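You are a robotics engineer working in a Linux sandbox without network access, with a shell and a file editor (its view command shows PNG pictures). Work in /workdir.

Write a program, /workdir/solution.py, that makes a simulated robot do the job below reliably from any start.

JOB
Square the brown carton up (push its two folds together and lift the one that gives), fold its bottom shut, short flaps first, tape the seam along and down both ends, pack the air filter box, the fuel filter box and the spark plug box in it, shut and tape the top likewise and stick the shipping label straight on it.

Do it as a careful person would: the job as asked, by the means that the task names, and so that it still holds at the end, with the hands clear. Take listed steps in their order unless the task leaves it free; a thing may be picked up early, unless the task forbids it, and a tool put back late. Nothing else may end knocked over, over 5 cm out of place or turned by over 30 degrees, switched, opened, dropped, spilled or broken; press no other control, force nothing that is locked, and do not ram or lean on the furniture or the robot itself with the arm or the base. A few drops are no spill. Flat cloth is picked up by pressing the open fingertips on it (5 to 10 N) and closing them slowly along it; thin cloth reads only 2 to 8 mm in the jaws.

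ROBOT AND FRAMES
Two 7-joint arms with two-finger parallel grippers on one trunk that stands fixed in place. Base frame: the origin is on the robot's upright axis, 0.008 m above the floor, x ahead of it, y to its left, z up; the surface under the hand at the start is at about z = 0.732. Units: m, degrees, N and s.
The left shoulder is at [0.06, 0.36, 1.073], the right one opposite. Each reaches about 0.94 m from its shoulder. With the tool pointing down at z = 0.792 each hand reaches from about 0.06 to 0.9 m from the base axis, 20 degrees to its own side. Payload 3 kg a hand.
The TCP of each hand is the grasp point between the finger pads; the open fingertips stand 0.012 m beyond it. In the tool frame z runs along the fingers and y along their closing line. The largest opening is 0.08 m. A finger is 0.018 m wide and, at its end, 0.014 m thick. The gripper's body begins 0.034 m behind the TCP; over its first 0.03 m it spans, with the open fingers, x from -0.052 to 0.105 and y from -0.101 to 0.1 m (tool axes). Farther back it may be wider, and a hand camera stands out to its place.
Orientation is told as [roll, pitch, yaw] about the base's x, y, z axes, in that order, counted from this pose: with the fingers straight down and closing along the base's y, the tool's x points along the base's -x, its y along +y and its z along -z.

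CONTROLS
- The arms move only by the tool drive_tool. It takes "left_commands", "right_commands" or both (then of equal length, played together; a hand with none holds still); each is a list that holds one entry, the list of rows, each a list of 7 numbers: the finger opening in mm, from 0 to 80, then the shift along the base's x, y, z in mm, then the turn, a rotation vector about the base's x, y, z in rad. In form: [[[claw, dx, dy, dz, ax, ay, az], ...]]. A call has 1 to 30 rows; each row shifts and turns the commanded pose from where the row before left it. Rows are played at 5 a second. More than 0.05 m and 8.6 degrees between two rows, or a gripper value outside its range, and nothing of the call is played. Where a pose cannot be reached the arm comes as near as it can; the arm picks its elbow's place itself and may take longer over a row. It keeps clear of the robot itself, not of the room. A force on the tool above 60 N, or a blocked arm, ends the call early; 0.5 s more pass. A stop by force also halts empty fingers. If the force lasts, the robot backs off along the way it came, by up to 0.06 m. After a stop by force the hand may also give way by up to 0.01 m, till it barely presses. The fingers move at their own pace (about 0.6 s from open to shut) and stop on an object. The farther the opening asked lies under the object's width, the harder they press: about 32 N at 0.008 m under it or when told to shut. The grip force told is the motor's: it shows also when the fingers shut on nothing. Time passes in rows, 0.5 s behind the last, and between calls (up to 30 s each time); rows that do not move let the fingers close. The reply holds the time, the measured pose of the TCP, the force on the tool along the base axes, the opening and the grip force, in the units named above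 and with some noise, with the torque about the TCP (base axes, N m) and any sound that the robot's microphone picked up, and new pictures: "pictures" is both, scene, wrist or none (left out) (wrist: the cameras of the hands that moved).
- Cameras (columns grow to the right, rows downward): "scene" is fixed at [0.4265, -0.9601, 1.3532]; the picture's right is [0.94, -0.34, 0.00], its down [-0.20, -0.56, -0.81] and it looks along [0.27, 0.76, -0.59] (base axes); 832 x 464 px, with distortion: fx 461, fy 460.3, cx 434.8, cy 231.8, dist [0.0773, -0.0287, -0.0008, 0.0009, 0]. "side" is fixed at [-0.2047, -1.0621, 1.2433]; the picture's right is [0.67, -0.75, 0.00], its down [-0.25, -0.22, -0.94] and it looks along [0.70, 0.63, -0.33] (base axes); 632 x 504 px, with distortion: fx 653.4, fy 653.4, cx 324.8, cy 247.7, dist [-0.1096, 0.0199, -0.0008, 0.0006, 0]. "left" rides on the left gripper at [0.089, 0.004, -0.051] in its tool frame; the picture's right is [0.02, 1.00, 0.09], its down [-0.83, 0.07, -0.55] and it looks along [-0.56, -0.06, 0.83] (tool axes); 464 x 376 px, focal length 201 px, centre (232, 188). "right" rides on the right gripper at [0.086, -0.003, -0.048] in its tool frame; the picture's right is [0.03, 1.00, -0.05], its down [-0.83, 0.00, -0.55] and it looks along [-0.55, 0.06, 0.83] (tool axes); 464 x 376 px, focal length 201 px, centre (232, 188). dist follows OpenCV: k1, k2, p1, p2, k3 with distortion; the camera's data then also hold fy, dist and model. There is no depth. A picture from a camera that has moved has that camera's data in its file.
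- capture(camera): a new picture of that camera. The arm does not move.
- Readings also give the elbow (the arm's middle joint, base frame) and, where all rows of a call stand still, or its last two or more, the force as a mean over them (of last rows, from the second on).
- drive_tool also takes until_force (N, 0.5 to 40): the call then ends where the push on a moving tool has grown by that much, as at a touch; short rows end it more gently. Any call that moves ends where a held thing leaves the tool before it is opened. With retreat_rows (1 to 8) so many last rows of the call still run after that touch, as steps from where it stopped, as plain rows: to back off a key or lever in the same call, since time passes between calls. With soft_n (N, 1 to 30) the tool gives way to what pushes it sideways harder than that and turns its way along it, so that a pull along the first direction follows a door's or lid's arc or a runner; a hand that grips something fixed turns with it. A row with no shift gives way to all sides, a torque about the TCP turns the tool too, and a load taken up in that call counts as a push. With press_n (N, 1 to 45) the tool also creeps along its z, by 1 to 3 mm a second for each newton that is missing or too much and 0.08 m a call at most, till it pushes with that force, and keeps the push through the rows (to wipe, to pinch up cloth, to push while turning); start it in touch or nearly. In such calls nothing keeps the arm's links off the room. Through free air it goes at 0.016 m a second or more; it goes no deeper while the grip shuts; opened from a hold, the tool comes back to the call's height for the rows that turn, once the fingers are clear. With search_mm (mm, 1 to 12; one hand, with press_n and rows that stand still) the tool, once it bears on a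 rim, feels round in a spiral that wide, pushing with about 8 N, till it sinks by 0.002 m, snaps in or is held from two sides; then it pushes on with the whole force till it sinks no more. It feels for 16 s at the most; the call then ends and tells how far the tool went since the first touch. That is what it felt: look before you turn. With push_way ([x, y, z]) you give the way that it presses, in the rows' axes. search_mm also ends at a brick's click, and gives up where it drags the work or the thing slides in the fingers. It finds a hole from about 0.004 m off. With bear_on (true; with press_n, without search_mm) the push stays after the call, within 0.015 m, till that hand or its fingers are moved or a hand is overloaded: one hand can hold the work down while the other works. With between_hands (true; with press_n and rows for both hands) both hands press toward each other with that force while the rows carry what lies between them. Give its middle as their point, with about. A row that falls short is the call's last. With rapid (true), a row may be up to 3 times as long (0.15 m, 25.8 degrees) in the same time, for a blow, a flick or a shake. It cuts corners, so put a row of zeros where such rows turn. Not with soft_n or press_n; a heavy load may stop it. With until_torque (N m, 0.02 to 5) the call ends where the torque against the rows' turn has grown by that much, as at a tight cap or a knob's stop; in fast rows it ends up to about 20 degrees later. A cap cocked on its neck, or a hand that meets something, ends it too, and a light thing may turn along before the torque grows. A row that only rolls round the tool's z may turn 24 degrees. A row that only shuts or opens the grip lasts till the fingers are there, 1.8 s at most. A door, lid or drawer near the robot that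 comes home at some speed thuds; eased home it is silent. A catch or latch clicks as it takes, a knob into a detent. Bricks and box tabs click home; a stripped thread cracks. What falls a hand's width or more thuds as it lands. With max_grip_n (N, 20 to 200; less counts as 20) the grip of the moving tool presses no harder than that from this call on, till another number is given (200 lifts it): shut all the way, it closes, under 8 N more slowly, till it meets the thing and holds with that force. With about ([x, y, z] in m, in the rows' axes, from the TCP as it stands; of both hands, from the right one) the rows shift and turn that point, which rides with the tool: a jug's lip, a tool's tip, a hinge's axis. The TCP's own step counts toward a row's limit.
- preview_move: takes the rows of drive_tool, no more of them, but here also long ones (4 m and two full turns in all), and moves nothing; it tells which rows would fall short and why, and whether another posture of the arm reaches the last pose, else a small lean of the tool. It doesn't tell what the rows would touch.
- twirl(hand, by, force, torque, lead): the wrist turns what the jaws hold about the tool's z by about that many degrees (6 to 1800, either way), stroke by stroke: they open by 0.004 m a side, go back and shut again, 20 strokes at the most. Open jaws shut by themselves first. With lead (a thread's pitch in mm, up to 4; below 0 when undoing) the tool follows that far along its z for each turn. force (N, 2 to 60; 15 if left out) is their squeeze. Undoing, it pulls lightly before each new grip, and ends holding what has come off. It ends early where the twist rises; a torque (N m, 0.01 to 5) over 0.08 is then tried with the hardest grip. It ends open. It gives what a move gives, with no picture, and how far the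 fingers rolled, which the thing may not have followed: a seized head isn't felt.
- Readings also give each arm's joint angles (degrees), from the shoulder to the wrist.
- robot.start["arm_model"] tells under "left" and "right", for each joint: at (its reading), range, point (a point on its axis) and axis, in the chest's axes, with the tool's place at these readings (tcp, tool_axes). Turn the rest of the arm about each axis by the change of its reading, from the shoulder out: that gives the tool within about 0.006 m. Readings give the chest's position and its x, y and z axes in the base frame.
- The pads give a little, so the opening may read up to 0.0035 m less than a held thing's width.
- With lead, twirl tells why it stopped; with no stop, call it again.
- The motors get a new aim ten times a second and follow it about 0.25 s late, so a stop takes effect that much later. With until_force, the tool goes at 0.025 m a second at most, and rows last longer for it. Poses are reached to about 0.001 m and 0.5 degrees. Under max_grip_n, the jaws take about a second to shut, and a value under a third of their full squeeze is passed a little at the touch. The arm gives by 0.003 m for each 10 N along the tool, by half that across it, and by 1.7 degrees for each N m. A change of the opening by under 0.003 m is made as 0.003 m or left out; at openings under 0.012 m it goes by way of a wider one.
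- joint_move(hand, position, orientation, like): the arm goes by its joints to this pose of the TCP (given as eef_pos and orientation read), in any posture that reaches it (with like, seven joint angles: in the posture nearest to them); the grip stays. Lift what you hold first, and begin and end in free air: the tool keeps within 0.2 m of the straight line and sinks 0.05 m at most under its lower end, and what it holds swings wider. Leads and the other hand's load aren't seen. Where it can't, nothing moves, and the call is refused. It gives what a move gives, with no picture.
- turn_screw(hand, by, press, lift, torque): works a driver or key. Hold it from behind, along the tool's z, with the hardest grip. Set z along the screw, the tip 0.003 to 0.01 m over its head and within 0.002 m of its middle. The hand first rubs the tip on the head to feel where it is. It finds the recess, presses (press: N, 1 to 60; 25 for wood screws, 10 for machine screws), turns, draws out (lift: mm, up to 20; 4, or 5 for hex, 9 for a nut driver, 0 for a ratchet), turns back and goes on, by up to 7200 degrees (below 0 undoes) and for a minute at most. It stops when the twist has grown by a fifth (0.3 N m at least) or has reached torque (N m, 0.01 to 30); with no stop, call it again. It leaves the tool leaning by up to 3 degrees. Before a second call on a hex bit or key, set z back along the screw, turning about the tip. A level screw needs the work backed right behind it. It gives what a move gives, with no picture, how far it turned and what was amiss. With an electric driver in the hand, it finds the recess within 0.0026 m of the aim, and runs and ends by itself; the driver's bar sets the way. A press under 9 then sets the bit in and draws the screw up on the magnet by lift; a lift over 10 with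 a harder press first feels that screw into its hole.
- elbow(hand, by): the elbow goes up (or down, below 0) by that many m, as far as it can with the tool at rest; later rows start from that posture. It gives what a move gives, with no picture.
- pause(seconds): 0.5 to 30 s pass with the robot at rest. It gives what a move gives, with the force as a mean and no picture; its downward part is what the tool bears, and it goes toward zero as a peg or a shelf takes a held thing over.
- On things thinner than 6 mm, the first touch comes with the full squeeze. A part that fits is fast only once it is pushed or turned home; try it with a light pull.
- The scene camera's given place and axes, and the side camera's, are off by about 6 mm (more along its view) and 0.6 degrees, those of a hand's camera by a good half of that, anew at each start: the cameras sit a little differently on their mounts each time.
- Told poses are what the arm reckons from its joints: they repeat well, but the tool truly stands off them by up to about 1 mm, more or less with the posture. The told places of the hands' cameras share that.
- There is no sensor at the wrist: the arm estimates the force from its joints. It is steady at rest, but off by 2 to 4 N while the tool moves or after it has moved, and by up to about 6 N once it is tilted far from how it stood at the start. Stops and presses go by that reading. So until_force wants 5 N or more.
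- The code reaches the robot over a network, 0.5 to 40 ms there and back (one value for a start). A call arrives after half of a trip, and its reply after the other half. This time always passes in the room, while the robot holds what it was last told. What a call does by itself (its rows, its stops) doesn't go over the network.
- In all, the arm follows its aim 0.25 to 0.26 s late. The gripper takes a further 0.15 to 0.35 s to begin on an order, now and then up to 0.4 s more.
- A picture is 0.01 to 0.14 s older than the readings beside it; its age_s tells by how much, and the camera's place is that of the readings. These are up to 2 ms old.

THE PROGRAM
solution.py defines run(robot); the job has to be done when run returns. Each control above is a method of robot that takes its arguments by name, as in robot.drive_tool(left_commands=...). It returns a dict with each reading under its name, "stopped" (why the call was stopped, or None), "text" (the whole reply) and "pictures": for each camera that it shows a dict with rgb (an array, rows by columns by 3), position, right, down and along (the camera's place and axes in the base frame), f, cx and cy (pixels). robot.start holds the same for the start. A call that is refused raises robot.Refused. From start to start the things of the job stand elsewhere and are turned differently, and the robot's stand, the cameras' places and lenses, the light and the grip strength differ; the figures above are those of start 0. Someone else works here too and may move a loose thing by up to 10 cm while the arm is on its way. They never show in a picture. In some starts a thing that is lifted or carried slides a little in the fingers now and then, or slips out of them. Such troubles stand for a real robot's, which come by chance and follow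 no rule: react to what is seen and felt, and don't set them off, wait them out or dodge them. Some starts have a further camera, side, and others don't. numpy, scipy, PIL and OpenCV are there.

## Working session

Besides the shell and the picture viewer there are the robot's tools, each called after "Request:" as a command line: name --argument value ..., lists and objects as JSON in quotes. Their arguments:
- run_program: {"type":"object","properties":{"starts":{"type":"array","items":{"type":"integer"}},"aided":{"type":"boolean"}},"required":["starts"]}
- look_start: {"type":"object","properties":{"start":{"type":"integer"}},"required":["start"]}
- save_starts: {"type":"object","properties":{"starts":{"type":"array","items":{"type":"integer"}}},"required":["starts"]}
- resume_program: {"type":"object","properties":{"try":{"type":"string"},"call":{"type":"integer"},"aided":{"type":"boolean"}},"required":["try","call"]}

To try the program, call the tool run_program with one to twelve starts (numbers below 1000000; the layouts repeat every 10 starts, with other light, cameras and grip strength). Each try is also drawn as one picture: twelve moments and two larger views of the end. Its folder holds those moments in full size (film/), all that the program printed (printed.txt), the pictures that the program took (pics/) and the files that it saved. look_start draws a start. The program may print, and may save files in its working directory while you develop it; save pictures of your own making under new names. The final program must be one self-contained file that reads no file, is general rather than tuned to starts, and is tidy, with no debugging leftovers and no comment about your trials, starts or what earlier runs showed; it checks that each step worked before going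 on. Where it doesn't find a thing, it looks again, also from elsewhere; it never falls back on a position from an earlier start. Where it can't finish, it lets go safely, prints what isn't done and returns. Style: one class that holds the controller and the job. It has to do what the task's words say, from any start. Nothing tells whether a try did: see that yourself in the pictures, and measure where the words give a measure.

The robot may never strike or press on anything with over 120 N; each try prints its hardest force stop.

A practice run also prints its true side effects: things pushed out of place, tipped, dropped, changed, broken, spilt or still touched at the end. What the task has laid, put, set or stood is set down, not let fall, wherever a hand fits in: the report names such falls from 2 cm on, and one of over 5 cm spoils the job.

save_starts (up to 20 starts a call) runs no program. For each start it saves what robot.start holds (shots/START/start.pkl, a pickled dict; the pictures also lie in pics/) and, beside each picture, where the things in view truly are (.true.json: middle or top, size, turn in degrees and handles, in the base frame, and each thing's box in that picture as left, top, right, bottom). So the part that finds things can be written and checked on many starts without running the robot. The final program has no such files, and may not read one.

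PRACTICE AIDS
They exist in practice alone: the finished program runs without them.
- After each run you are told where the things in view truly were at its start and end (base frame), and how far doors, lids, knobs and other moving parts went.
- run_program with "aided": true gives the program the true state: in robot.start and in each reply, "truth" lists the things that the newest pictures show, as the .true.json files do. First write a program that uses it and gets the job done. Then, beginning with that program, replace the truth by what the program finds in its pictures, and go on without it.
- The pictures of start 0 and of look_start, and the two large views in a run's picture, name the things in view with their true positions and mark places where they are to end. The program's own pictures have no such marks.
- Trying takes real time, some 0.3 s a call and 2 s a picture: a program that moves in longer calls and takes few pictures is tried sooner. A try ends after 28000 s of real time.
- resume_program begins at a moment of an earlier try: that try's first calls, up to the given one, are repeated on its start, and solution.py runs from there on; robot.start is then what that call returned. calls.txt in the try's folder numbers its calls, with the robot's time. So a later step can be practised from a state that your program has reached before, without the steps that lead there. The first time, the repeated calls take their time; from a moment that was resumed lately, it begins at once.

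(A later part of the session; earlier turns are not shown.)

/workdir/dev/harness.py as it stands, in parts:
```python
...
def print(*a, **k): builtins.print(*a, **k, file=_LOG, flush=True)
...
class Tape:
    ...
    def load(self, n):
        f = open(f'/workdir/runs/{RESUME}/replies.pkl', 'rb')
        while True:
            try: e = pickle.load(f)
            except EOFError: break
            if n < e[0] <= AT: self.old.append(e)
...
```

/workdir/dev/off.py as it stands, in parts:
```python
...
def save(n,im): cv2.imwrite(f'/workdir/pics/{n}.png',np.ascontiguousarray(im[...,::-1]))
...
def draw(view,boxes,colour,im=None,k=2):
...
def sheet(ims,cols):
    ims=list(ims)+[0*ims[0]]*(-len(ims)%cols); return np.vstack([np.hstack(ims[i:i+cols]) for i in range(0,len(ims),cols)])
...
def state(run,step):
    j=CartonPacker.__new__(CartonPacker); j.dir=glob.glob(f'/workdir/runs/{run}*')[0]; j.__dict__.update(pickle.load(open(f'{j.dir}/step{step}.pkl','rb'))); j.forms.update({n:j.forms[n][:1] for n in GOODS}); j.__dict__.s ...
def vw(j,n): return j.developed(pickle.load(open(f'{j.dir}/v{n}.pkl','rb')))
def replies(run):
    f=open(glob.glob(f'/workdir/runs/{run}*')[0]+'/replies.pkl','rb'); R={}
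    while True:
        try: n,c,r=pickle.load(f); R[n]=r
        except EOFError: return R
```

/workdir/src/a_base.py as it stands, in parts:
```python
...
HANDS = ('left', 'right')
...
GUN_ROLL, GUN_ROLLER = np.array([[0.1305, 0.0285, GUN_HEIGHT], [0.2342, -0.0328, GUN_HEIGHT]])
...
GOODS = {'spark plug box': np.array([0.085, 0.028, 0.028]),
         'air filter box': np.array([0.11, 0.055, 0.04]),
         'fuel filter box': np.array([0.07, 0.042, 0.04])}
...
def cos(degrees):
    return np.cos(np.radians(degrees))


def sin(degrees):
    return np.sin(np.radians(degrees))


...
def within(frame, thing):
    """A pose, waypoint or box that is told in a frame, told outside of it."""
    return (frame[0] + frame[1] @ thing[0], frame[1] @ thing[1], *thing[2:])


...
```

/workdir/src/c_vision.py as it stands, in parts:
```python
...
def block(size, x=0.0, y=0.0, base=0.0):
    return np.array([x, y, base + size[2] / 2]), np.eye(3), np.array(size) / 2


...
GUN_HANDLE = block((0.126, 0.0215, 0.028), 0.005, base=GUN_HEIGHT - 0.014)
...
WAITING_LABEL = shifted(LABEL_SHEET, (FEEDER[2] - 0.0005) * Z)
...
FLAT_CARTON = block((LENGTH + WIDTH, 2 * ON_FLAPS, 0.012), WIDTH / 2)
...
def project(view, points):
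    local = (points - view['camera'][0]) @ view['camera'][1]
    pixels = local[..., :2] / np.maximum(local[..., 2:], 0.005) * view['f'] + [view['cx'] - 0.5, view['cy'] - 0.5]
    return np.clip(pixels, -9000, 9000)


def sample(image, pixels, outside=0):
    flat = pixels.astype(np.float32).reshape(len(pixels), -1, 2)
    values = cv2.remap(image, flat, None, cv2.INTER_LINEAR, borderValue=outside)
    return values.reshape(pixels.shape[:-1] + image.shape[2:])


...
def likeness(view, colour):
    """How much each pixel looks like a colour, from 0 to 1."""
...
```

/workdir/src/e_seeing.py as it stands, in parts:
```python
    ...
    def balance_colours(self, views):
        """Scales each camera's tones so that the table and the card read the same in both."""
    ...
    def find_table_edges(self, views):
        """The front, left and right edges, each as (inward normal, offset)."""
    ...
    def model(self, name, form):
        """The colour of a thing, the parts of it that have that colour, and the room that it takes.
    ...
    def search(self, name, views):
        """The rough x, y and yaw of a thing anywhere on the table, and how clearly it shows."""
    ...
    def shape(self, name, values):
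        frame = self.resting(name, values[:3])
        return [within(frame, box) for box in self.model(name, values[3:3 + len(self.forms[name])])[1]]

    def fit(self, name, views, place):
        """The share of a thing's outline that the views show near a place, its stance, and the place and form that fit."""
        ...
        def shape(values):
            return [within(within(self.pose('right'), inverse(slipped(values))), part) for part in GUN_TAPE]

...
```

```bash
cd /workdir && sed -n 261,490p src/h_job.py; cat dev/harness.py dev/off.py build.sh
```

```text
    def lay_gun_down(self, frame):
        if self.held:
            self.put('right', frame)
        else:
            self.find('gun')
        for _ in range(3):
            if self.stances['gun'] or self.handiness('gun', self.frames['gun']) > IMPOSSIBLE:
                self.park('gun')
            if apart(self.frames['gun'], frame) > 0.03:
                self.relocate('gun', frame)

    def tape_shows(self):
        """Whether the long flaps lie shut and a strip stands out from the card along the seam and down both ends."""
        views = [self.view_carton(hand, (-0.2 * SIDE[hand], 0, 0.11), -0.08 * SIDE[hand] * X) for hand in HANDS]
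        self.find('carton', views)
        origin, axes = shifted(self.frames['carton'], (self.middle + LID) * Z)
        for line in [np.linspace(-0.1 * X, 0.1 * X, 21)] + [np.linspace((x, 0, -0.012), (x, 0, -0.04), 8) for x in (-ON_END, ON_END)]:
            points, shows = origin + (line[:, None] + np.outer((-0.04, -0.01, 0.01, 0.04), Y)) @ axes.T, False
            for view in views if line[0, 2] == 0 else [views[int(line[0, 0] > 0)]]:
                tone = sample(cv2.blur(view['tones'], (5, 3)), project(view, points))
                shows |= np.linalg.norm(tone[:, [1, 2]] - tone[:, [0, 3]], axis=-1).min(1) > 0.05
            if shows.mean() < 0.7:
                return False
        return min(self.forms['carton'][1::2]) > 80

    def tape_seam(self):
        self.attempt(self.fetch_gun)
        self.lay_tape()
        self.attempt(self.lay_gun_down, self.gun_rest)
        if not self.tape_shows():
            raise RuntimeError('the tape does not lie as it should')

    def turn_over(self):
        self.find('carton')
        if self.middle == ON_FLAPS:
            self.bring_carton(self.work_place)
        angle = self.forms['carton'][0]
        for stance, (begin, roll, height, end), middle, form in (
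                (ON_FLAPS, (ON_FLAPS * Z, 45, 0.185, ON_END * Z), ON_END, [angle, 90, 90, 90, 90]),
                (ON_END, (ON_END * Z - 0.035 * X, 62, 0.16, (LID + 0.035) * Z), LID, [180 - angle, 0, 0, 0, 0])):
            if self.middle == stance:
                self.clamp_carton(-Y, ON_SIDE, begin, (roll, roll - 90), height, self.work_place, end)
                self.middle = middle
                self.note('carton', self.work_place, form)
                self.find('carton')

    def in_carton_frame(self, name):
        return (corners(self.boxes[name][0]) - self.frames['carton'][0]) @ self.frames['carton'][1]

    def packing_path(self, name, hand, grip):
        under = self.boxes['air filter box'][0][2][2] * 2 if name == 'fuel filter box' else 0.005
        facing = 0 * X, turn(Z, 180 * (grip[1][0, 0] < 0))
        return [within(within(self.frames['carton'], pose), within(facing, opened(grip, self.aimed[hand][2])))
                for pose in packing_poses(name, hand, 2 * CARD + under)]

    def stowed(self, name):
        """Whether a box lies in the carton, under its rim, clear of the short flaps' swing and of the next box's place."""
        x, _, z = self.in_carton_frame(name).T
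        depth = LID + SHORT_CREASE - z
        return (self.in_carton(self.frames[name][0]) and depth.min() > 0 and np.hypot(END_WALL - np.abs(x), depth).min() > FLAP - 0.012
                and (name != 'spark plug box' or x.max() < -0.028))

    def spread_fingers(self, hand, path):
        """Makes room at the end of a path into the carton by opening the empty fingers there."""
        if not self.move({hand: [opened(point, 0) for point in path]}, step=0.01, until_force=9):
            self.move({hand: [opened(path[-1], opening) for opening in (*range(14, 71, 7), 50)]})
        self.move({hand: [opened(path[1], 50), opened(path[0], 80)]}, step=0.015)

    def pack(self, name):
        def bias(hand, grip, reluctance):
            return np.inf if reluctance else easiest(hand, self.packing_path(name, hand, grip))[1].max()

        self.find(name)
        if self.stowed(name) and self.handiness(name, self.frames[name]) > IMPOSSIBLE:
            return
        if self.stances[name] or not self.in_carton(self.frames[name][0]):
            self.park(name, 1.5)
        self.bring_carton(self.work_place)
        hand = self.take(name, lambda: self.best_grip(name, bias))
        grip = self.held[hand][1]
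        self.travel(hand, self.packing_path(name, hand, grip))
        self.find('carton', [self.picture(hand)])
        path = self.packing_path(name, hand, grip)
        self.travel(hand, path)
        if self.move({hand: path}, step=0.01, swing=3, until_force=9) and apart(self.aimed[hand], path[-1]) > 0.012:
            raise RuntimeError(f'the {name} met something on its way in')
        self.let_go(hand, 2000 * self.boxes[name][0][2][1] + 11)
        self.note(name, self.resting(name, place_of(within(self.aimed[hand], inverse(grip)))))
        self.move({hand: [opened(shifted(point, 0.025 * Z), self.aimed[hand][2]) for point in path[:0:-1]]}, step=0.01, swing=4)
        self.move({hand: [opened(path[0], 80)]})
        self.find(name, [self.picture(hand)])
        if name == 'spark plug box' and -0.032 < self.in_carton_frame(name)[:, 0].max() < -0.009:
            self.spread_fingers(hand, self.packing_path('air filter box', hand, grip))
            self.find(name, [self.picture(hand)])
        if not self.stowed(name):
            raise RuntimeError(f'the {name} does not lie well in the carton')

    def label_place(self):
        return within(self.frames['carton'], LABEL_PLACE)

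    def clear_feeder(self):
        """Sets the shut carton aside if it stands where a hand has to go under the label."""
        def gap(place):
            return clearance(filled(within(self.frames['feeder'], PEELING_ROOM)),
                             [within(level_frame(*place, self.table), block((LENGTH, WIDTH, 2 * LID)))])

        self.find('feeder')
        for _ in range(4):
            now = place_of(self.frames['carton'])
            if gap(now) < 0.015:
                goal = self.best_place_for(labelling_work(), [now + y * Y for y in np.arange(-0.2, 0.21, 0.04)],
                                           lambda place: np.linalg.norm((place - now) / (0.5, 0.5, 30)) + (max(0.04 - gap(place), 0) / 0.015) ** 2)
                self.shift_carton(goal)

    def peel_label(self):
        """Takes the label off its feeder by its free end."""
        def cost(choice):
            hand, way = choice
            return max(self.grip_costs([(hand, point, 0) for point in path], frame, self.obstacles(name)).max() for name, frame, path in (
                ('feeder', self.frames['feeder'], peeling_path(way)), ('carton', self.label_place(), laying_path(way)))) - 0.15 * way * SIDE[hand]

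        for _ in range(4):
            hand, way = min(itertools.product(HANDS, (1, -1)), key=cost)
            top = self.frames['feeder'][0] + FEEDER[2] * Z
            self.find('feeder', [self.view_from(hand, top + 0.2 * Z - 0.08 * X, top)])
            planned = self.frames['feeder']
            self.travel(hand, [within(planned, point) for point in peeling_path(way)])
            self.find('feeder', [self.picture(hand)])
            if apart(planned, self.frames['feeder']) < 0.008:
                break
        path = [within(self.frames['feeder'], point) for point in peeling_path(way)]
        if self.move({hand: path[:3]}, until_force=10):
            raise RuntimeError('the fingers met the feeder')
        self.grip(hand, 0, 20)
        self.move({hand: path[3:]}, step=0.006)
        if self.fit('feeder', [self.picture(hand)], place_of(self.frames['feeder']))[0] > 0.7:
            raise RuntimeError('the label is still on its feeder')
        self.held[hand] = 'label', label_grip(0.01 - LABEL[0] / 2, 0, 32, 0, way)

    def pinning_pose(self, hand, place):
        """The pose on the label's far end that leaves the other arm the most room to draw back."""
        pins = pinning_grips(hand)
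        holder = arm_spheres(OTHER[hand], self.joints(OTHER[hand])[None])[0, :-4]
        holder = np.vstack([holder, holder - np.r_[0.08 * place[1][:, 0], 0]])
        joints = easiest(hand, [within(place, pin) for _, pin, _ in pins])[0]
        near = np.maximum(0.08 - separation(arm_spheres(hand, joints)[:, :-4], holder), 0)
        return within(place, pins[np.argmin(self.grip_costs(pins, place, self.obstacles('carton')) + (near / 0.04) ** 2)][1])

    def stick_label(self):
        """Lays the label on the lid, where the other hand pins it while the fingers are peeled off its glue."""
        for hand, (_, grip) in list(self.held.items()):
            other, laying = OTHER[hand], laying_path(np.sign(grip[1][1, 0]))
            self.travel(hand, [within(self.label_place(), point) for point in laying])
            self.find('carton', [self.view_carton(other, (0, -0.22 * SIDE[hand], 0.2), 0 * X)])
            place = self.label_place()
            self.move({hand: [within(place, point) for point in laying]}, step=0.005)
            pin = self.pinning_pose(other, place)
            over = shifted(pin, 0.045 * Z)
            self.travel(other, [shifted(over, 0.1 * SIDE[other] * Y), over, pin])
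            self.move({other: [over]})
            self.move({other: [shifted(pin, -0.004 * Z)]}, step=0.004, hold=1)
            self.let_go(hand, 16)
            self.nudge(hand, place[1] @ [-0.06, 0, 0], step=0.003)
            self.nudge(hand, place[1] @ [-0.08, 0, 0.05], step=0.01, slack=0.1)
            self.move({other: [over]}, step=0.005)
        self.note('label', self.label_place())

    def press_label(self):
        hand = 'left' if self.frames['label'][0][1] > 0 else 'right'
        self.retire(OTHER[hand])
        presses = [within(self.frames['label'], (x * X + (TIP + rise) * Z, TOOL_DOWN, 36)) for x in (0.04, 0, -0.04) for rise in (0.04, -0.007, 0.02)]
        self.travel(hand, presses)
        for i in range(0, len(presses), 3):
            self.move({hand: presses[i:i + 2]}, step=0.006, hold=3)
            self.move({hand: presses[i + 2:i + 3]}, step=0.006)
        views = [self.view_carton(hand, (0, 0.03 * SIDE[hand], 0.24), 0 * X)]
        self.find('carton', views)
        if not self.locate('label', views) or not self.in_carton(self.frames['label'][0]):
            raise RuntimeError('the label does not show on the lid')
        if abs(wrap(place_of(self.frames['label'])[2] - place_of(self.frames['carton'])[2])) > 8:
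            self.flaws.append('sticking the label on straight')

    def tidy_up(self):
        self.lay_gun_down(self.homes['gun'])
        for hand in HANDS:
            self.retire(hand)

    def steps(self):
        return [('finding the things', self.survey),
                ('making room', self.make_room),
                ('drawing the carton near', self.slide_carton),
                ('checking the cameras', self.calibrate_cameras),
                ('squaring the carton up', self.square_up),
                ('standing it bottom up', self.stand_on_flaps),
                ('turning it lengthwise', self.turn_lengthwise),
                ('folding the short bottom flaps', self.fold_short_flaps),
                ('folding the long bottom flaps', self.fold_long_flaps),
                ('taping the bottom', self.tape_seam),
                ('turning the carton over', self.turn_over),
                ('opening its top', self.spread_long_flaps),
                *[('packing the ' + name, self.pack, name) for name in GOODS],
                ('folding the short top flaps', self.fold_short_flaps),
                ('folding the long top flaps', self.fold_long_flaps),
                ('taping the top', self.tape_seam),
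                ('making way to the label', self.clear_feeder),
                ('peeling the label off', self.peel_label),
                ('sticking it on', self.stick_label),
                ('pressing it down', self.press_label),
                ('putting the tape gun back', self.tidy_up)]

    def run(self):
        steps = self.steps()
        for i, (_, *step) in enumerate(steps):
            try:
                self.attempt(*step)
            except RuntimeError:
                self.flaws += [name for name, *_ in steps[i:]]
                break
        print('Not done: ' + ', '.join(self.flaws) if self.flaws else 'The carton is packed, taped and labelled.')


def run(robot):
    CartonPacker(robot).run()


# ================= development harness
import pickle, os, time, builtins, traceback
np.set_printoptions(precision=4, suppress=True, linewidth=170)
_LOG = open('log.txt', 'w')
def print(*a, **k): builtins.print(*a, **k, file=_LOG, flush=True)
TRUE_NAMES = {'gun': 'red tape gun', 'label': 'shipping label', 'feeder': 'shipping label', 'board': 'leaflet'}
def true_carton(T):
    t = {k[13:]: v for k, v in T.items() if k.startswith('brown')}
    th = [t[k]['now'] if k != 'back wall' else 180 - t[k]['now'] for k in ('left wall', 'right wall', 'back wall') if k in t]
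    th = th[0] if th else 90.
    s, h, e = 0.075 * cos(th), 0.075 * sin(th), 0.0017
    mid = dict(front=np.array([-s, 0, -h - e]), back=np.array([s, 0, h + e]), right=np.array([0.11 + e, 0, 0]), left=np.array([-0.11 - e, 0, 0]))
    A, B = [], []
    for k, v in t.items():
        w = k.split()
        if k == '': A.append(mid['front']); B.append(v['centre'])
        elif w[-1] == 'wall': A += [mid[w[0]], mid[w[0]] - 0.05 * Y]; B += [v['centre'], np.array(v['centre']) + 0.05 * np.array(v['axis'])]
        elif w[-1] == 'flap': A.append(mid[w[0]] + Y * (1 if w[1] == 'top' else -1) * (0.0505 if w[0] in ('front', 'back') else 0.047)); B.append(v['pivot'])
    if len(A) < 4: return None
    A, B = np.array(A), np.array(B)
    R = Rotation.align_vectors(B - B.mean(0), A - A.mean(0))[0].as_matrix(); C = B.mean(0) - R @ A.mean(0)
    return C, R, th, {k: v for k, v in t.items() if 'flap' in k}, C + R @ mid['front']
class Dev(CartonPacker):
    n = 0; truth = {}; verbose = False; stale = True
    def call(self, control, **a):
        self.n += 1
        try: r = super().call(control, **a)
        except RuntimeError as e: self.n -= 1; print(f'   [{self.n}] {str(e)[:170]}'); raise
        if control == 'capture':
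            self.truth = {**({} if self.stale else self.truth), **{t['name']: t for t in r.get('truth') or ()}}; self.stale = False
            return r
        ex = [l[:150] for l in r['text'].split('\n') if not l.startswith(('t:', 'left_', 'right_', 'chest', 'stops so far', 'stopped', 'heard: rip', 'right joints allow', 'left joints allow', 'hardest press'))]
        f = max(np.linalg.norm(self.force(h)) for h in HANDS)
        if ex or f > 35 or r['stopped'] and 'until_force' not in a: print(f'   [{self.n}] {control} F{f:.0f}', (r['stopped'] or '')[:110], ex)
        if self.verbose: self.tell()
        return r
    def tell(self, tag=''):
        F = self.frames['carton']
        print(f'   [{self.n}]', tag, *[f"{h[0].upper()} {(within(inverse(F), self.pose(h))[0] * 1000).round(1)} F{(self.force(h) @ F[1]).round(1)} g{self.gap(h) * 1000:.0f}" for h in HANDS])
    def picture(self, hand):
        v = super().picture(hand); v['n'] = self.n
        pickle.dump({k: x for k, x in v.items() if k not in ('smooth', 'tones', 'free')}, open(f'v{self.n}.pkl', 'wb'))
        return v
    def peek(self, tag='', cam='scene'):
        self.stale = True; p = self.call('capture', camera=cam)['pictures'][cam]; pickle.dump(p, open(f'p{self.n}.pkl', 'wb'))
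        print(f'   [{self.n}] peek', tag, self.versus('carton')); self.stale = True
    def versus(self, name):
        if name not in self.frames: return ''
        F = self.frames[name]
        if name == 'carton':
            t = true_carton(self.truth)
            if not t: return ''
            C, R, th, flaps, front = t; out = f'true th {th:.1f} at {((C if self.middle else front) - F[0]) @ F[1] * 1000 // 0.1 / 10} yaw {wrap(heading(R[:, 0]) - place_of(F)[2], 0, 180):.1f}'
            if self.middle:
                up = [v for v in flaps.values() if v['pivot'][2] > C[2]]
                out += f' tilt {np.degrees(np.arccos(min(abs(R[2, 1]), 1))):.1f} flaps ' + str([next((round(v['now']) for v in up if (np.array(v['pivot']) - C) @ F[1] @ d > 0.05), None) for d in (-Y, X, Y, -X)])
            return out
        t = self.truth.get(TRUE_NAMES.get(name, name))
        if not t: return ''
        p = np.array(t['handles'][0] if name == 'gun' else t['centre'])
        return f"true at {(p - F[0]) @ F[1] * 1000 // 0.1 / 10} yaw {wrap(t['yaw'] + 90 * (name in ('label', 'feeder', 'board')) - place_of(F)[2], 0, 180):.1f}" + (f" scale {max(t['size']) / GOODS[name][0]:.3f} tilt {t.get('tilt')}" if name in GOODS else '')
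    def locate(self, name, views, *a, **k):
        FITS.clear(); ok = super().locate(name, views, *a, **k); self.stale = True
        print(f"  [{self.n}] {name[:6]} v{[v['n'] for v in views]} {FITS}", *((np.round(place_of(self.frames[name]), 3), np.round(self.forms[name], 2 if name in GOODS else 1), self.versus(name)) if ok else ['NOT FOUND']))
        return ok
    def run(self, first=0, last=99):
        for i, (name, *step) in list(enumerate(self.steps()))[first:last + 1]:
            pickle.dump({k: v for k, v in self.__dict__.items() if k != 'robot'}, open(f'step{i}.pkl', 'wb'))
            print(f"STEP {i} {name} (call {self.n}, t {self.reading['t']:.0f}, cpu {time.process_time():.0f})")
            try: self.attempt(*step, **({'tries': TRIES} if TRIES else {}))
            except Exception: print(*traceback.format_exc().splitlines()[-1 if 'RuntimeError' in traceback.format_exc()[-300:] else -9:], sep='\n'); return
        pickle.dump({k: v for k, v in self.__dict__.items() if k != 'robot'}, open(f'step{i + 1}.pkl', 'wb'))
        print(f"END (call {self.n}, t {self.reading['t']:.0f}, cpu {time.process_time():.0f})")
FITS = []; _fit = fit_outline
def fit_outline(*a, **k):
    r = _fit(*a, **k); FITS.append(round(float(r[1]), 2)); return r
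class Tape:
    """Records the replies; with AT, first plays those of the earlier run up to that call."""
    def __init__(self, robot):
        self.robot, self.start, self.Refused, self.out, self.old = robot, robot.start, robot.Refused, open('replies.pkl', 'wb'), []
    def load(self, n):
        f = open(f'/workdir/runs/{RESUME}/replies.pkl', 'rb')
        while True:
            try: e = pickle.load(f)
            except EOFError: break
            if n < e[0] <= AT: self.old.append(e)
    def __getattr__(self, control):
        def call(**a):
            if self.old:
                _, c, r = self.old.pop(0); assert c == control, (self.job.n, c, control)
            else:
                try: r = getattr(self.robot, control)(**a)
                except self.Refused as e: r = str(e)
            pickle.dump((self.job.n, control, r), self.out); self.out.flush()
            if isinstance(r, str): raise self.Refused(r)
            return r
        return call
def run(robot):
    robot = Tape(robot)
    if RESUME:
        j = Dev.__new__(Dev); j.__dict__.update(pickle.load(open(f'/workdir/runs/{RESUME}/step{FIRST}.pkl', 'rb'))); j.robot = robot; j.verbose = False; j.patch()
    else: j = Dev(robot)
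    robot.job = j
    if AT: robot.load(j.n)
    j.run(FIRST, LAST)
_cg = Dev.check_gun_grip
def check_grip(self, view, hand='right'):
    views = [view]
    FITS.clear(); a = self.held[hand][1]
    try: _cg(self, view)
    finally: b = self.held[hand][1]; print(f"  [{self.n}] grip v{[v['n'] for v in views]} {FITS}", ((b[0] - a[0]) * 1000).round(1), np.degrees(rotvec(b[1] @ a[1].T))[1].round(1))
Dev.check_gun_grip = check_grip
def goods(self):
    self.stale = True; self.call('capture', camera='scene'); self.call('capture', camera='left'); self.call('capture', camera='right'); F = self.frames['carton']
    print('   goods', self.versus('carton'), *[f"\n     {n[:3]} {((np.array(t['centre']) - F[0]) @ F[1] * 1000).round()} yaw {wrap(t['yaw'] - place_of(F)[2], 0, 90):.0f} tilt {t.get('tilt')}" for n in GOODS for t in [self.truth.get(n)] if t])
Dev.goods = goods
def patch(self):
    self.__dict__.setdefault('stances', dict.fromkeys(self.forms, 0)); self.__dict__.setdefault('flaws', [])
    if 'feeder' not in self.forms:
        for d in (self.frames, self.boxes): d['feeder'] = d.pop('label')
        self.forms['feeder'] = []; self.stances['feeder'] = 0
Dev.patch = patch
def confirm_carton(self):
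    V = [self.picture(hand) for hand in HANDS]; share, _, values = self.fit('carton', V, place_of(self.frames['carton']))
    print(f"  [{self.n}] confirm {share:.2f} {apart(self.resting('carton', values[:3]), self.frames['carton']) * 1000:.0f}")
    if share < 0.3 or apart(self.resting('carton', values[:3]), self.frames['carton']) > 0.015:
        self.find('carton')
        raise RuntimeError('the carton is not where it was')
Dev.confirm_carton = confirm_carton
def let_go(self, hand, opening):
    n = self.held[hand][0]
    if n in GOODS: print(f"  [{self.n}] release {n[:3]} {GOODS[n][1] * self.forms[n][0] * 1000:.1f} gap {self.gap(hand) * 1000:.1f} F {self.reading[hand + '_grasp_force']:.1f}")
    CartonPacker.let_go(self, hand, opening)
Dev.let_go = let_go
def patch(self):
    self.__dict__.setdefault('clinging', set())
Dev.patch = patch
def drag(self, name, goal, *a):
    print(f"  [{self.n}] drag {name[:3]} to", np.round(place_of(goal), 3)); return CartonPacker.drag(self, name, goal, *a)
Dev.drag = drag
import glob,pickle,json,sys,time,types
exec(''.join(open(f).read() for f in sorted(glob.glob('/workdir/src/*.py'))))
np.set_printoptions(precision=3,suppress=True,linewidth=170)
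def save(n,im): cv2.imwrite(f'/workdir/pics/{n}.png',np.ascontiguousarray(im[...,::-1]))
def packer(s=0): return CartonPacker(types.SimpleNamespace(start=pickle.load(open(f'/workdir/shots/{s}/start.pkl','rb'))))
def draw(view,boxes,colour,im=None,k=2):
    im=cv2.resize(view['rgb'],None,fx=k,fy=k,interpolation=cv2.INTER_CUBIC) if im is None else im
    for b in boxes:
        for a,c in EDGES:
            P=b[0]+np.array([a,c])*b[2]@b[1].T
            if ((P-view['camera'][0])@view['camera'][1][:,2]).min()>0.01:
                p=((project(view,P)+0.5)*k-0.5).round().astype(int); cv2.line(im,p[0].tolist(),p[1].tolist(),(255,0,255),1)
    if colour:
        for p in outline_matches(view,boxes,colour,3)[2]: cv2.circle(im,((p+0.5)*k-0.5).round().astype(int).tolist(),1,(0,255,0),-1)
    return im
def sheet(ims,cols):
    ims=list(ims)+[0*ims[0]]*(-len(ims)%cols); return np.vstack([np.hstack(ims[i:i+cols]) for i in range(0,len(ims),cols)])
T=pickle.load(open('/workdir/dev/truth.pkl','rb'))
def old_views(s):
    j=packer(s); V=[]
    for h in HANDS:
        p0=j.robot.start['pictures'][h]; j.mount[h]=within(inverse(j.pose(h)),(p0['position'],aim(p0['along'],p0['right'])))
        p=pickle.load(open(f'/workdir/runs/003_start{s}/{h[0]}.pkl','rb')); told=(p['position'],aim(p['along'],p['right']))
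        V.append(j.developed(dict(p,hand=h,told=told,tool=within(told,inverse(j.mount[h])),gap=0.08,other=np.radians([-60,-20,0,90,0,90,0]))))
    j.table=T[s]['brown carton']['foot_top_z'][0]
    return j,V
def true_pose(th,n):
    t=th.get({'carton':'brown carton','gun':'red tape gun','label':'shipping label','board':'leaflet'}.get(n,n))
    return t and [*(t['handles'][0] if n=='gun' else t['centre'])[:2],t['yaw']+90*(n in('label','board'))]
def state(run,step):
    j=CartonPacker.__new__(CartonPacker); j.dir=glob.glob(f'/workdir/runs/{run}*')[0]; j.__dict__.update(pickle.load(open(f'{j.dir}/step{step}.pkl','rb'))); j.forms.update({n:j.forms[n][:1] for n in GOODS}); j.__dict__.setdefault('clinging',set()); return j
def vw(j,n): return j.developed(pickle.load(open(f'{j.dir}/v{n}.pkl','rb')))
def replies(run):
    f=open(glob.glob(f'/workdir/runs/{run}*')[0]+'/replies.pkl','rb'); R={}
    while True:
        try: n,c,r=pickle.load(f); R[n]=r
        except EOFError: return R
#!/bin/sh
# build.sh            -> clean solution.py
# build.sh FIRST LAST [RUN|-] [TRIES] [extra.py] -> with the dev harness
cd /workdir; cat src/*.py > solution.py
if [ -n "$1" ]; then
  R=""; [ -n "$3" ] && [ "$3" != "-" ] && R=$(basename $(ls -d runs/$3* | head -1))
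  cat dev/harness.py $5 >> solution.py
  echo "FIRST, LAST, RESUME, TRIES, AT = $1, $2, '$R', ${4:-0}, ${AT:-0}" >> solution.py
  [ -n "$R" ] && python3 -c "import pickle;print('$R call',pickle.load(open('runs/$R/step$1.pkl','rb'))['n'])"
fi
python3 -m py_compile solution.py
```

```bash
cd /workdir && head -12 runs/114_start110/log.txt | cut -c1-200; head -12 runs/114_start114/log.txt | cut -c1-200; cat > dev/s1.py <<'E'
exec(open('/workdir/dev/off.py').read())
def first_views(run):
    j=state(run,0); ns=sorted(int(f.split('/v')[-1][:-4]) for f in glob.glob(j.dir+'/v*.pkl'))[:4]
    V=j.balance_colours([vw(j,n) for n in ns]); j.find_table_edges(V); return j,V
if __name__=='__main__':
    ims=[]
    for r in ('114_start110','114_start114'):
        j,V=first_views(r); print(j.balance); ims+=[v['rgb'] for v in V]
    save('o',sheet(ims,4))
E
python3 dev/s1.py
```

```text
STEP 0 finding the things (call 0, t 0, cpu 0)
  [8] carton v[2, 4, 6, 8] [0.81] [  0.66   -0.336 -97.129] [0.6] true th 2.0 at [-0.8 -0.2 -5.2] yaw -0.1
  [8] gun v[2, 4, 6, 8] [0.37, 0.18, 0.29, 0.24] NOT FOUND
  [16] gun v[10, 12, 14, 16] [0.42, 0.15, 0.35, 0.31] NOT FOUND
  [24] gun v[18, 20, 22, 24] [0.43, 0.18, 0.32, 0.25] NOT FOUND
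survey: the gun is not to be found
  [34] carton v[28, 30, 32, 34] [0.86] [  0.66   -0.336 -97.111] [0.4] true th 2.0 at [-1.1 -0.3 -5.2] yaw -0.1
  [34] gun v[28, 30, 32, 34] [0.4, 0.11, 0.27, 0.25] NOT FOUND
  [42] gun v[36, 38, 40, 42] [0.43, 0.15, 0.32, 0.27] NOT FOUND
  [50] gun v[44, 46, 48, 50] [0.48, 0.25, 0.3, 0.23] NOT FOUND
survey: the gun is not to be found
  [60] carton v[54, 56, 58, 60] [0.83] [  0.66   -0.336 -97.147] [0.5] true th 2.0 at [-0.9 -0.3 -5.2] yaw -0.1
STEP 0 finding the things (call 0, t 0, cpu 0)
  [8] carton v[2, 4, 6, 8] [0.71] [  0.716  -0.127 -93.195] [6.8] true th 2.0 at [-0.3 -1.2  7.4] yaw 0.1
  [8] gun v[2, 4, 6, 8] [0.99, 0.25, 0.3, 0.23] [  0.731  -0.54  -14.482] [] true at [-4.7 -3.1 34. ] yaw 0.5
  [8] feeder v[2, 4, 6, 8] [0.45] NOT FOUND
  [16] feeder v[10, 12, 14, 16] [0.4] NOT FOUND
  [24] feeder v[18, 20, 22, 24] [0.39] NOT FOUND
survey: the feeder is not to be found
  [34] carton v[28, 30, 32, 34] [0.7, 0.68] [  0.717  -0.128 -93.17 ] [6.7] true th 2.0 at [-1.  -1.6  7.4] yaw 0.1
  [34] gun v[28, 30, 32, 34] [0.98] [  0.731  -0.541 -14.365] [] true at [-4.7 -2.7 34. ] yaw 0.4
  [34] feeder v[28, 30, 32, 34] [0.45] NOT FOUND
  [42] feeder v[36, 38, 40, 42] [0.38] NOT FOUND
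  [50] feeder v[44, 46, 48, 50] [0.38] NOT FOUND
{'left': (array([1.224, 1.224, 1.   ]), array([ 0.059,  0.079, -5.022])), 'right': (array([1.009, 1.009, 1.   ]), array([-0.049, -0.03 , -4.657]))}
{'left': (array([1.165, 1.165, 1.   ]), array([ 0.069,  0.046, -4.907])), 'right': (array([1.231, 1.231, 1.   ]), array([-0.096, -0.035, -4.977]))}
```

View /workdir/pics/o.png

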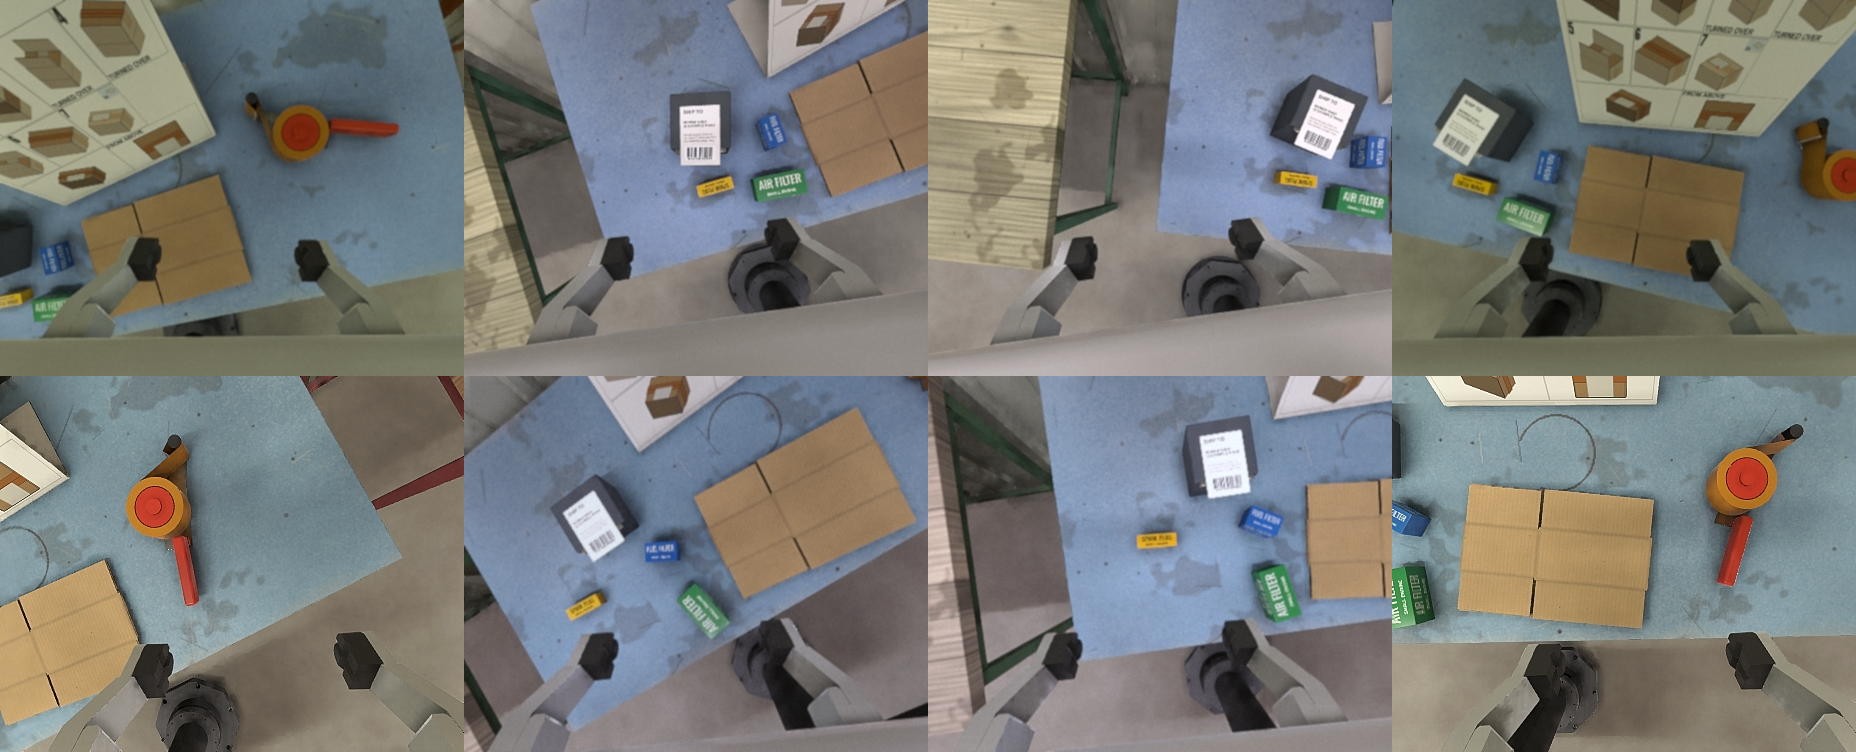

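```bash
cd /workdir && cat > /tmp/a.py <<'E'
__name__='x'
exec(open('/workdir/dev/s1.py').read())
ims=[]
for r,name,ks in (('114_start110','gun',(0,3)),('114_start114','feeder',(1,2))):
    j,V=first_views(r); place,score=j.search(name,V); f=j.fit(name,V,place); print(place,score,f)
    col=j.model(name,[])[0]
    for k in ks:
        v=V[k]; B=j.shape(name,f[2]); c=project(v,B[0][0] if name!='gun' else B[1][0]).astype(int)
        x0,y0=np.clip(c-60,0,[464-120,376-120])
        ims.append(draw(v,B[:2],col,k=3)[y0*3:y0*3+360,x0*3:x0*3+360])
        ims.append(np.dstack([cv2.resize((likeness(v,col)*255).astype(np.uint8),None,fx=3,fy=3)[y0*3:y0*3+360,x0*3:x0*3+360]]*3))
        print(k,j.fit(name,[v],place))
save('o',sheet(ims,4))
E
python3 /tmp/a.py
```

```text
[np.float64(0.7040000000000004), np.float64(-0.9159999999999997), np.int64(60)] 0.3253901 (np.float64(0.3671875), 0, array([ 0.708, -0.917, 59.922]))
0 (np.float64(0.4519230769230769), 0, array([ 0.708, -0.917, 59.941]))
3 (np.float64(0.0), 0, array([ 0.704, -0.916, 60.   ]))
[np.float64(0.8800000000000006), np.float64(0.17200000000000126), np.int64(6)] 0.60958725 (np.float64(0.45161290322580644), 0, array([0.876, 0.169, 3.065]))
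1 (np.float64(0.6666666666666666), 0, array([0.875, 0.175, 3.304]))
2 (np.float64(0.6666666666666666), 0, array([0.876, 0.169, 3.001]))
```

View /workdir/pics/o.png

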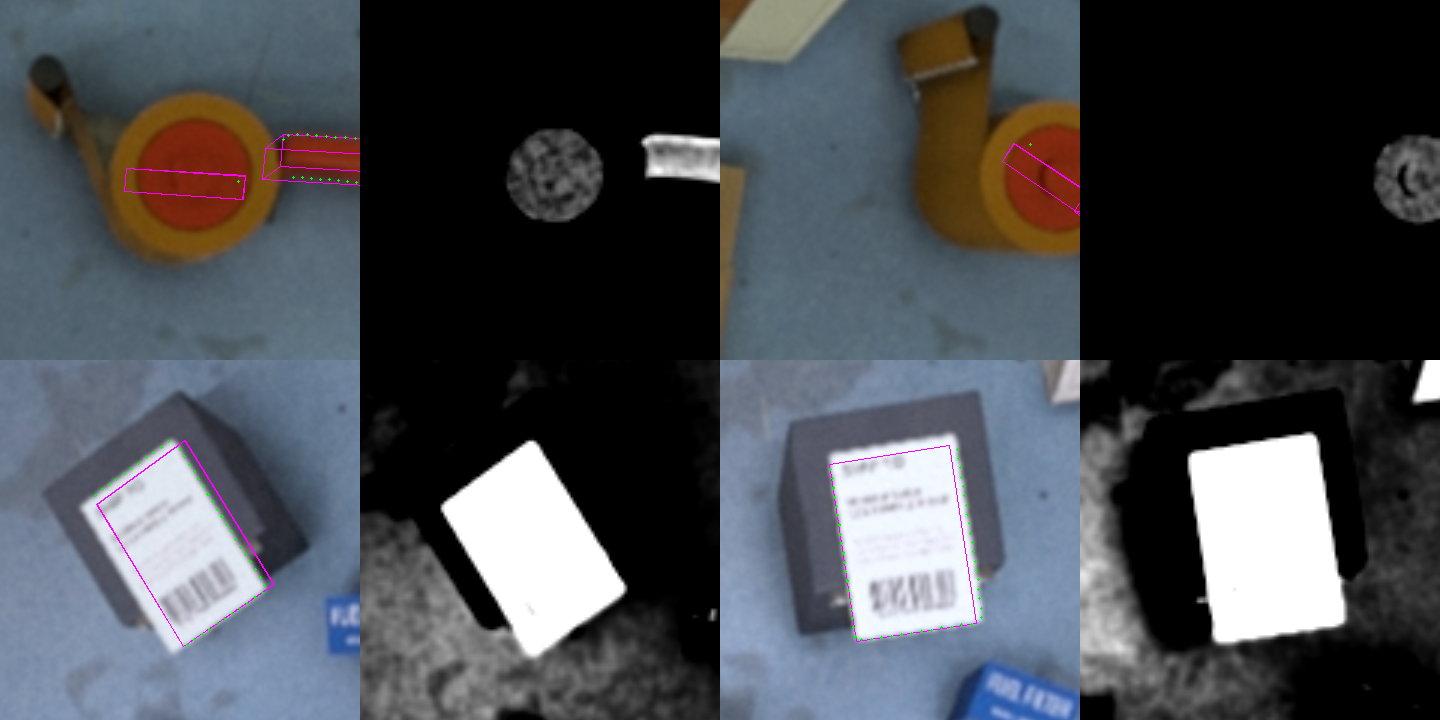

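```bash
cd /workdir && cat > /tmp/a.py <<'E'
exec(open('/workdir/dev/off.py').read())
import os
seen=set()
for d in sorted(glob.glob('/workdir/runs/1*_start*'))[::-1]:
    s=int(d.split('start')[1])
    if s in seen or not os.path.exists(d+'/step0.pkl') or not os.path.exists(d+'/replies.pkl'): continue
    f=open(d+'/replies.pkl','rb'); TT={}
    for _ in range(9):
        n,c,r=pickle.load(f)
        if isinstance(r,dict): TT.update({t['name']:t for t in r.get('truth') or ()})
    if 'shipping label' not in TT: continue
    seen.add(s); t=TT['shipping label']; z=TT['brown carton']['foot_top_z'][0]
    v=pickle.load(open(d+'/v4.pkl','rb')) if os.path.exists(d+'/v4.pkl') else {}
    print(s,z,t['size'],round(t['centre'][2]-z,4),TT['brown carton']['size'],TT['red tape gun']['size'],v.get('f'),v.get('dist'))
E
python3 /tmp/a.py; ls shots | wc -l
```

```text
119 0.738 [0.076, 0.114, 0.0] 0.075 [0.22, 0.101, 0.004] [0.307, 0.125, 0.058] 211.1 None
118 0.743 [0.076, 0.114, 0.0] 0.076 [0.22, 0.101, 0.004] [0.307, 0.125, 0.058] 225.7 None
116 0.746 [0.076, 0.114, 0.0] 0.075 [0.22, 0.101, 0.004] [0.307, 0.125, 0.058] 223.6 None
115 0.74 [0.076, 0.114, 0.0] 0.075 [0.22, 0.101, 0.004] [0.307, 0.125, 0.058] 188.4 None
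114 0.745 [0.076, 0.114, 0.0] 0.075 [0.22, 0.101, 0.004] [0.307, 0.125, 0.058] 181.6 None
113 0.747 [0.076, 0.114, 0.0] 0.075 [0.22, 0.101, 0.004] [0.307, 0.125, 0.058] 189.3 None
40Traceback (most recent call last):
  File "/tmp/a.py", line 14, in <module>
    print(s,z,t['size'],round(t['centre'][2]-z,4),TT['brown carton']['size'],TT['red tape gun']['size'],v.get('f'),v.get('dist'))
                                                                             ~~^^^^^^^^^^^^^^^^
KeyError: 'red tape gun'
```

```bash
cd /workdir && cat > /tmp/a.py <<'E'
exec(open('/workdir/dev/off.py').read())
import os
seen=set(); E=[]
for d in sorted(glob.glob('/workdir/runs/*_start*'))[::-1]:
    s=int(d.split('start')[1])
    if s in seen or not os.path.exists(d+'/step4.pkl') or not os.path.exists(d+'/step0.pkl'): continue
    try: st=pickle.load(open(d+'/step4.pkl','rb'))
    except Exception: continue
    seen.add(s)
    for h in HANDS: E.append(st['camera_error'][h])
E=np.array(E)*1000; print(len(E),sorted(seen)); print(E.mean(0),E.std(0),E.min(0),E.max(0))
E
python3 /tmp/a.py; ls shots | tr '\n' ' '; ls shots/0 shots/0/pics; df -h /workdir | tail -1
```

```text
70 [16, 20, 21, 23, 24, 25, 27, 28, 29, 31, 32, 33, 34, 35, 36, 37, 38, 39, 100, 101, 102, 103, 104, 105, 106, 107, 108, 109, 111, 112, 113, 115, 116, 118, 119]
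[-0.139 -0.733 -0.804 -5.417 -1.17  -0.622] [2.33  2.427 4.06  4.935 3.177 4.441] [ -4.816  -6.176 -10.147 -16.505  -7.23  -14.853] [4.895 3.916 7.536 5.364 6.229 9.31 ]
0 1 10 11 12 13 14 15 16 17 18 19 2 20 21 22 23 24 25 26 27 28 29 3 30 31 32 33 34 35 36 37 38 39 4 5 6 7 8 9 shots/0:
pics
start.pkl

shots/0/pics:
000_left.json
000_left.png
000_left.true.json
000_right.json
000_right.png
000_right.true.json
000_scene.json
000_scene.png
000_scene.true.json
000_side.json
000_side.png
000_side.true.json
/dev/vda        252G   13G   69G  16% /
```

```bash
cd /workdir && cat > dev/cs.py <<'E'
exec(open('/workdir/dev/off.py').read())
import os
def spots(j):
    S={}; g=np.array(list(itertools.product(np.linspace(-1,1,7),repeat=2)))
    def top(box,k=0.75): return box[0]+np.c_[g*k,np.ones(len(g))]*box[2]@box[1].T
    F=j.frames['gun']; a=np.arange(0,360,15)
    ring=lambda r: F[0]+(GUN_ROLL+0.0235*Z+r*np.c_[cos(a),sin(a),0*a])@F[1].T
    S['handle']=top(within(F,GUN_HANDLE),0.4); S['core']=ring(0.025); S['tape']=ring(0.046)
    for n in GOODS: S[n]=top(j.boxes[n][0])
    S['white']=top(within(j.frames['feeder'],WAITING_LABEL)); S['dark']=np.vstack([top(within(j.frames['feeder'],block((0.07,0.006,0.07),0.03,y))) for y in (-.05,.05)])
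    S['card']=top(within(j.frames['carton'],FLAT_CARTON)); b=j.boxes['board'][0]; S['pale']=b[0]+np.c_[0*g[:,0],g*0.9]*b[2]@b[1].T
    return S
rows=[]; seen=set()
for d in sorted(glob.glob('/workdir/runs/*_start*'))[::-1]:
    s=int(d.split('start')[1])
    if s in seen or not os.path.exists(d+'/step1.pkl') or not os.path.exists(d+'/v2.pkl'): continue
    try: j=state(os.path.basename(d),1); j.dir=d
    except Exception: continue
    if 'feeder' not in j.frames: continue
    seen.add(s); ns=[n for n in sorted(int(f.split('/v')[-1][:-4]) for f in glob.glob(d+'/v*.pkl')) if n<=j.n][-4:]
    for n in ns:
        v=vw(j,n)
        for k,P in spots(j).items():
            px=project(v,P); ok=sample(v['free'],px)>0.99
            if ok.mean()>0.5: rows.append((k,s,n,np.median(sample(v['tones'],px)[ok],0)))
pickle.dump(rows,open('/tmp/rows.pkl','wb'))
im=np.full((800,1300,3),255,np.uint8); C={'handle':(255,0,0),'core':(255,0,255),'tape':(255,140,0),'spark plug box':(190,190,0),'air filter box':(0,160,0),'fuel filter box':(0,0,255),'white':(150,150,150),'dark':(0,0,0),'card':(140,90,40),'pale':(0,200,200)}
P=lambda w,g:(int(550+w*250),int(450-g*400))
for w in np.arange(-2,3.1,0.5): cv2.line(im,P(w,-1),P(w,1.2),(220,)*3); cv2.putText(im,f'{w}',P(w,-0.82),0,0.4,(0,0,0))
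for g in np.arange(-0.8,1.1,0.2): cv2.line(im,P(-2.2,g),P(3,g),(220,)*3); cv2.putText(im,f'{g:.1f}',P(-2.15,g),0,0.4,(0,0,0))
for k,s,n,t in rows: cv2.circle(im,P(*t[:2]),3,C[k],-1)
W,G=np.meshgrid((np.arange(1300)-550)/250,(450-np.arange(800))/400)
for k,c in (('red','handle'),('tape','tape'),('card','card'),*[(n,n) for n in GOODS]):
    L=likeness({'tones':np.dstack([W,G,0*W])},k)>0.5; im[L&~ndimage.binary_erosion(L,border_value=1)]=C[c]
save('o',im); print(len(seen))
for k in C: a=np.array([t for kk,*_,t in rows if kk==k]); print(k,len(a),'light',np.percentile(a[:,2],[0,5,50,95,100]))
E
python3 dev/cs.py
```

```text
35
handle 65 light [-0.726 -0.621 -0.45  -0.209  0.021]
core 69 light [-0.795 -0.711 -0.547 -0.359 -0.211]
tape 69 light [-0.595 -0.518 -0.348 -0.167 -0.044]
spark plug box 80 light [-0.554 -0.464 -0.225  0.259  0.47 ]
air filter box 81 light [-0.467 -0.349 -0.084  0.414  0.727]
fuel filter box 88 light [-0.369 -0.337 -0.119  0.124  0.364]
white 78 light [0.383 0.42  0.56  0.719 0.913]
dark 73 light [-0.737 -0.671 -0.495 -0.335 -0.098]
card 100 light [-0.383 -0.285 -0.116  0.072  0.196]
pale 6 light [0.4   0.404 0.485 0.674 0.697]
```

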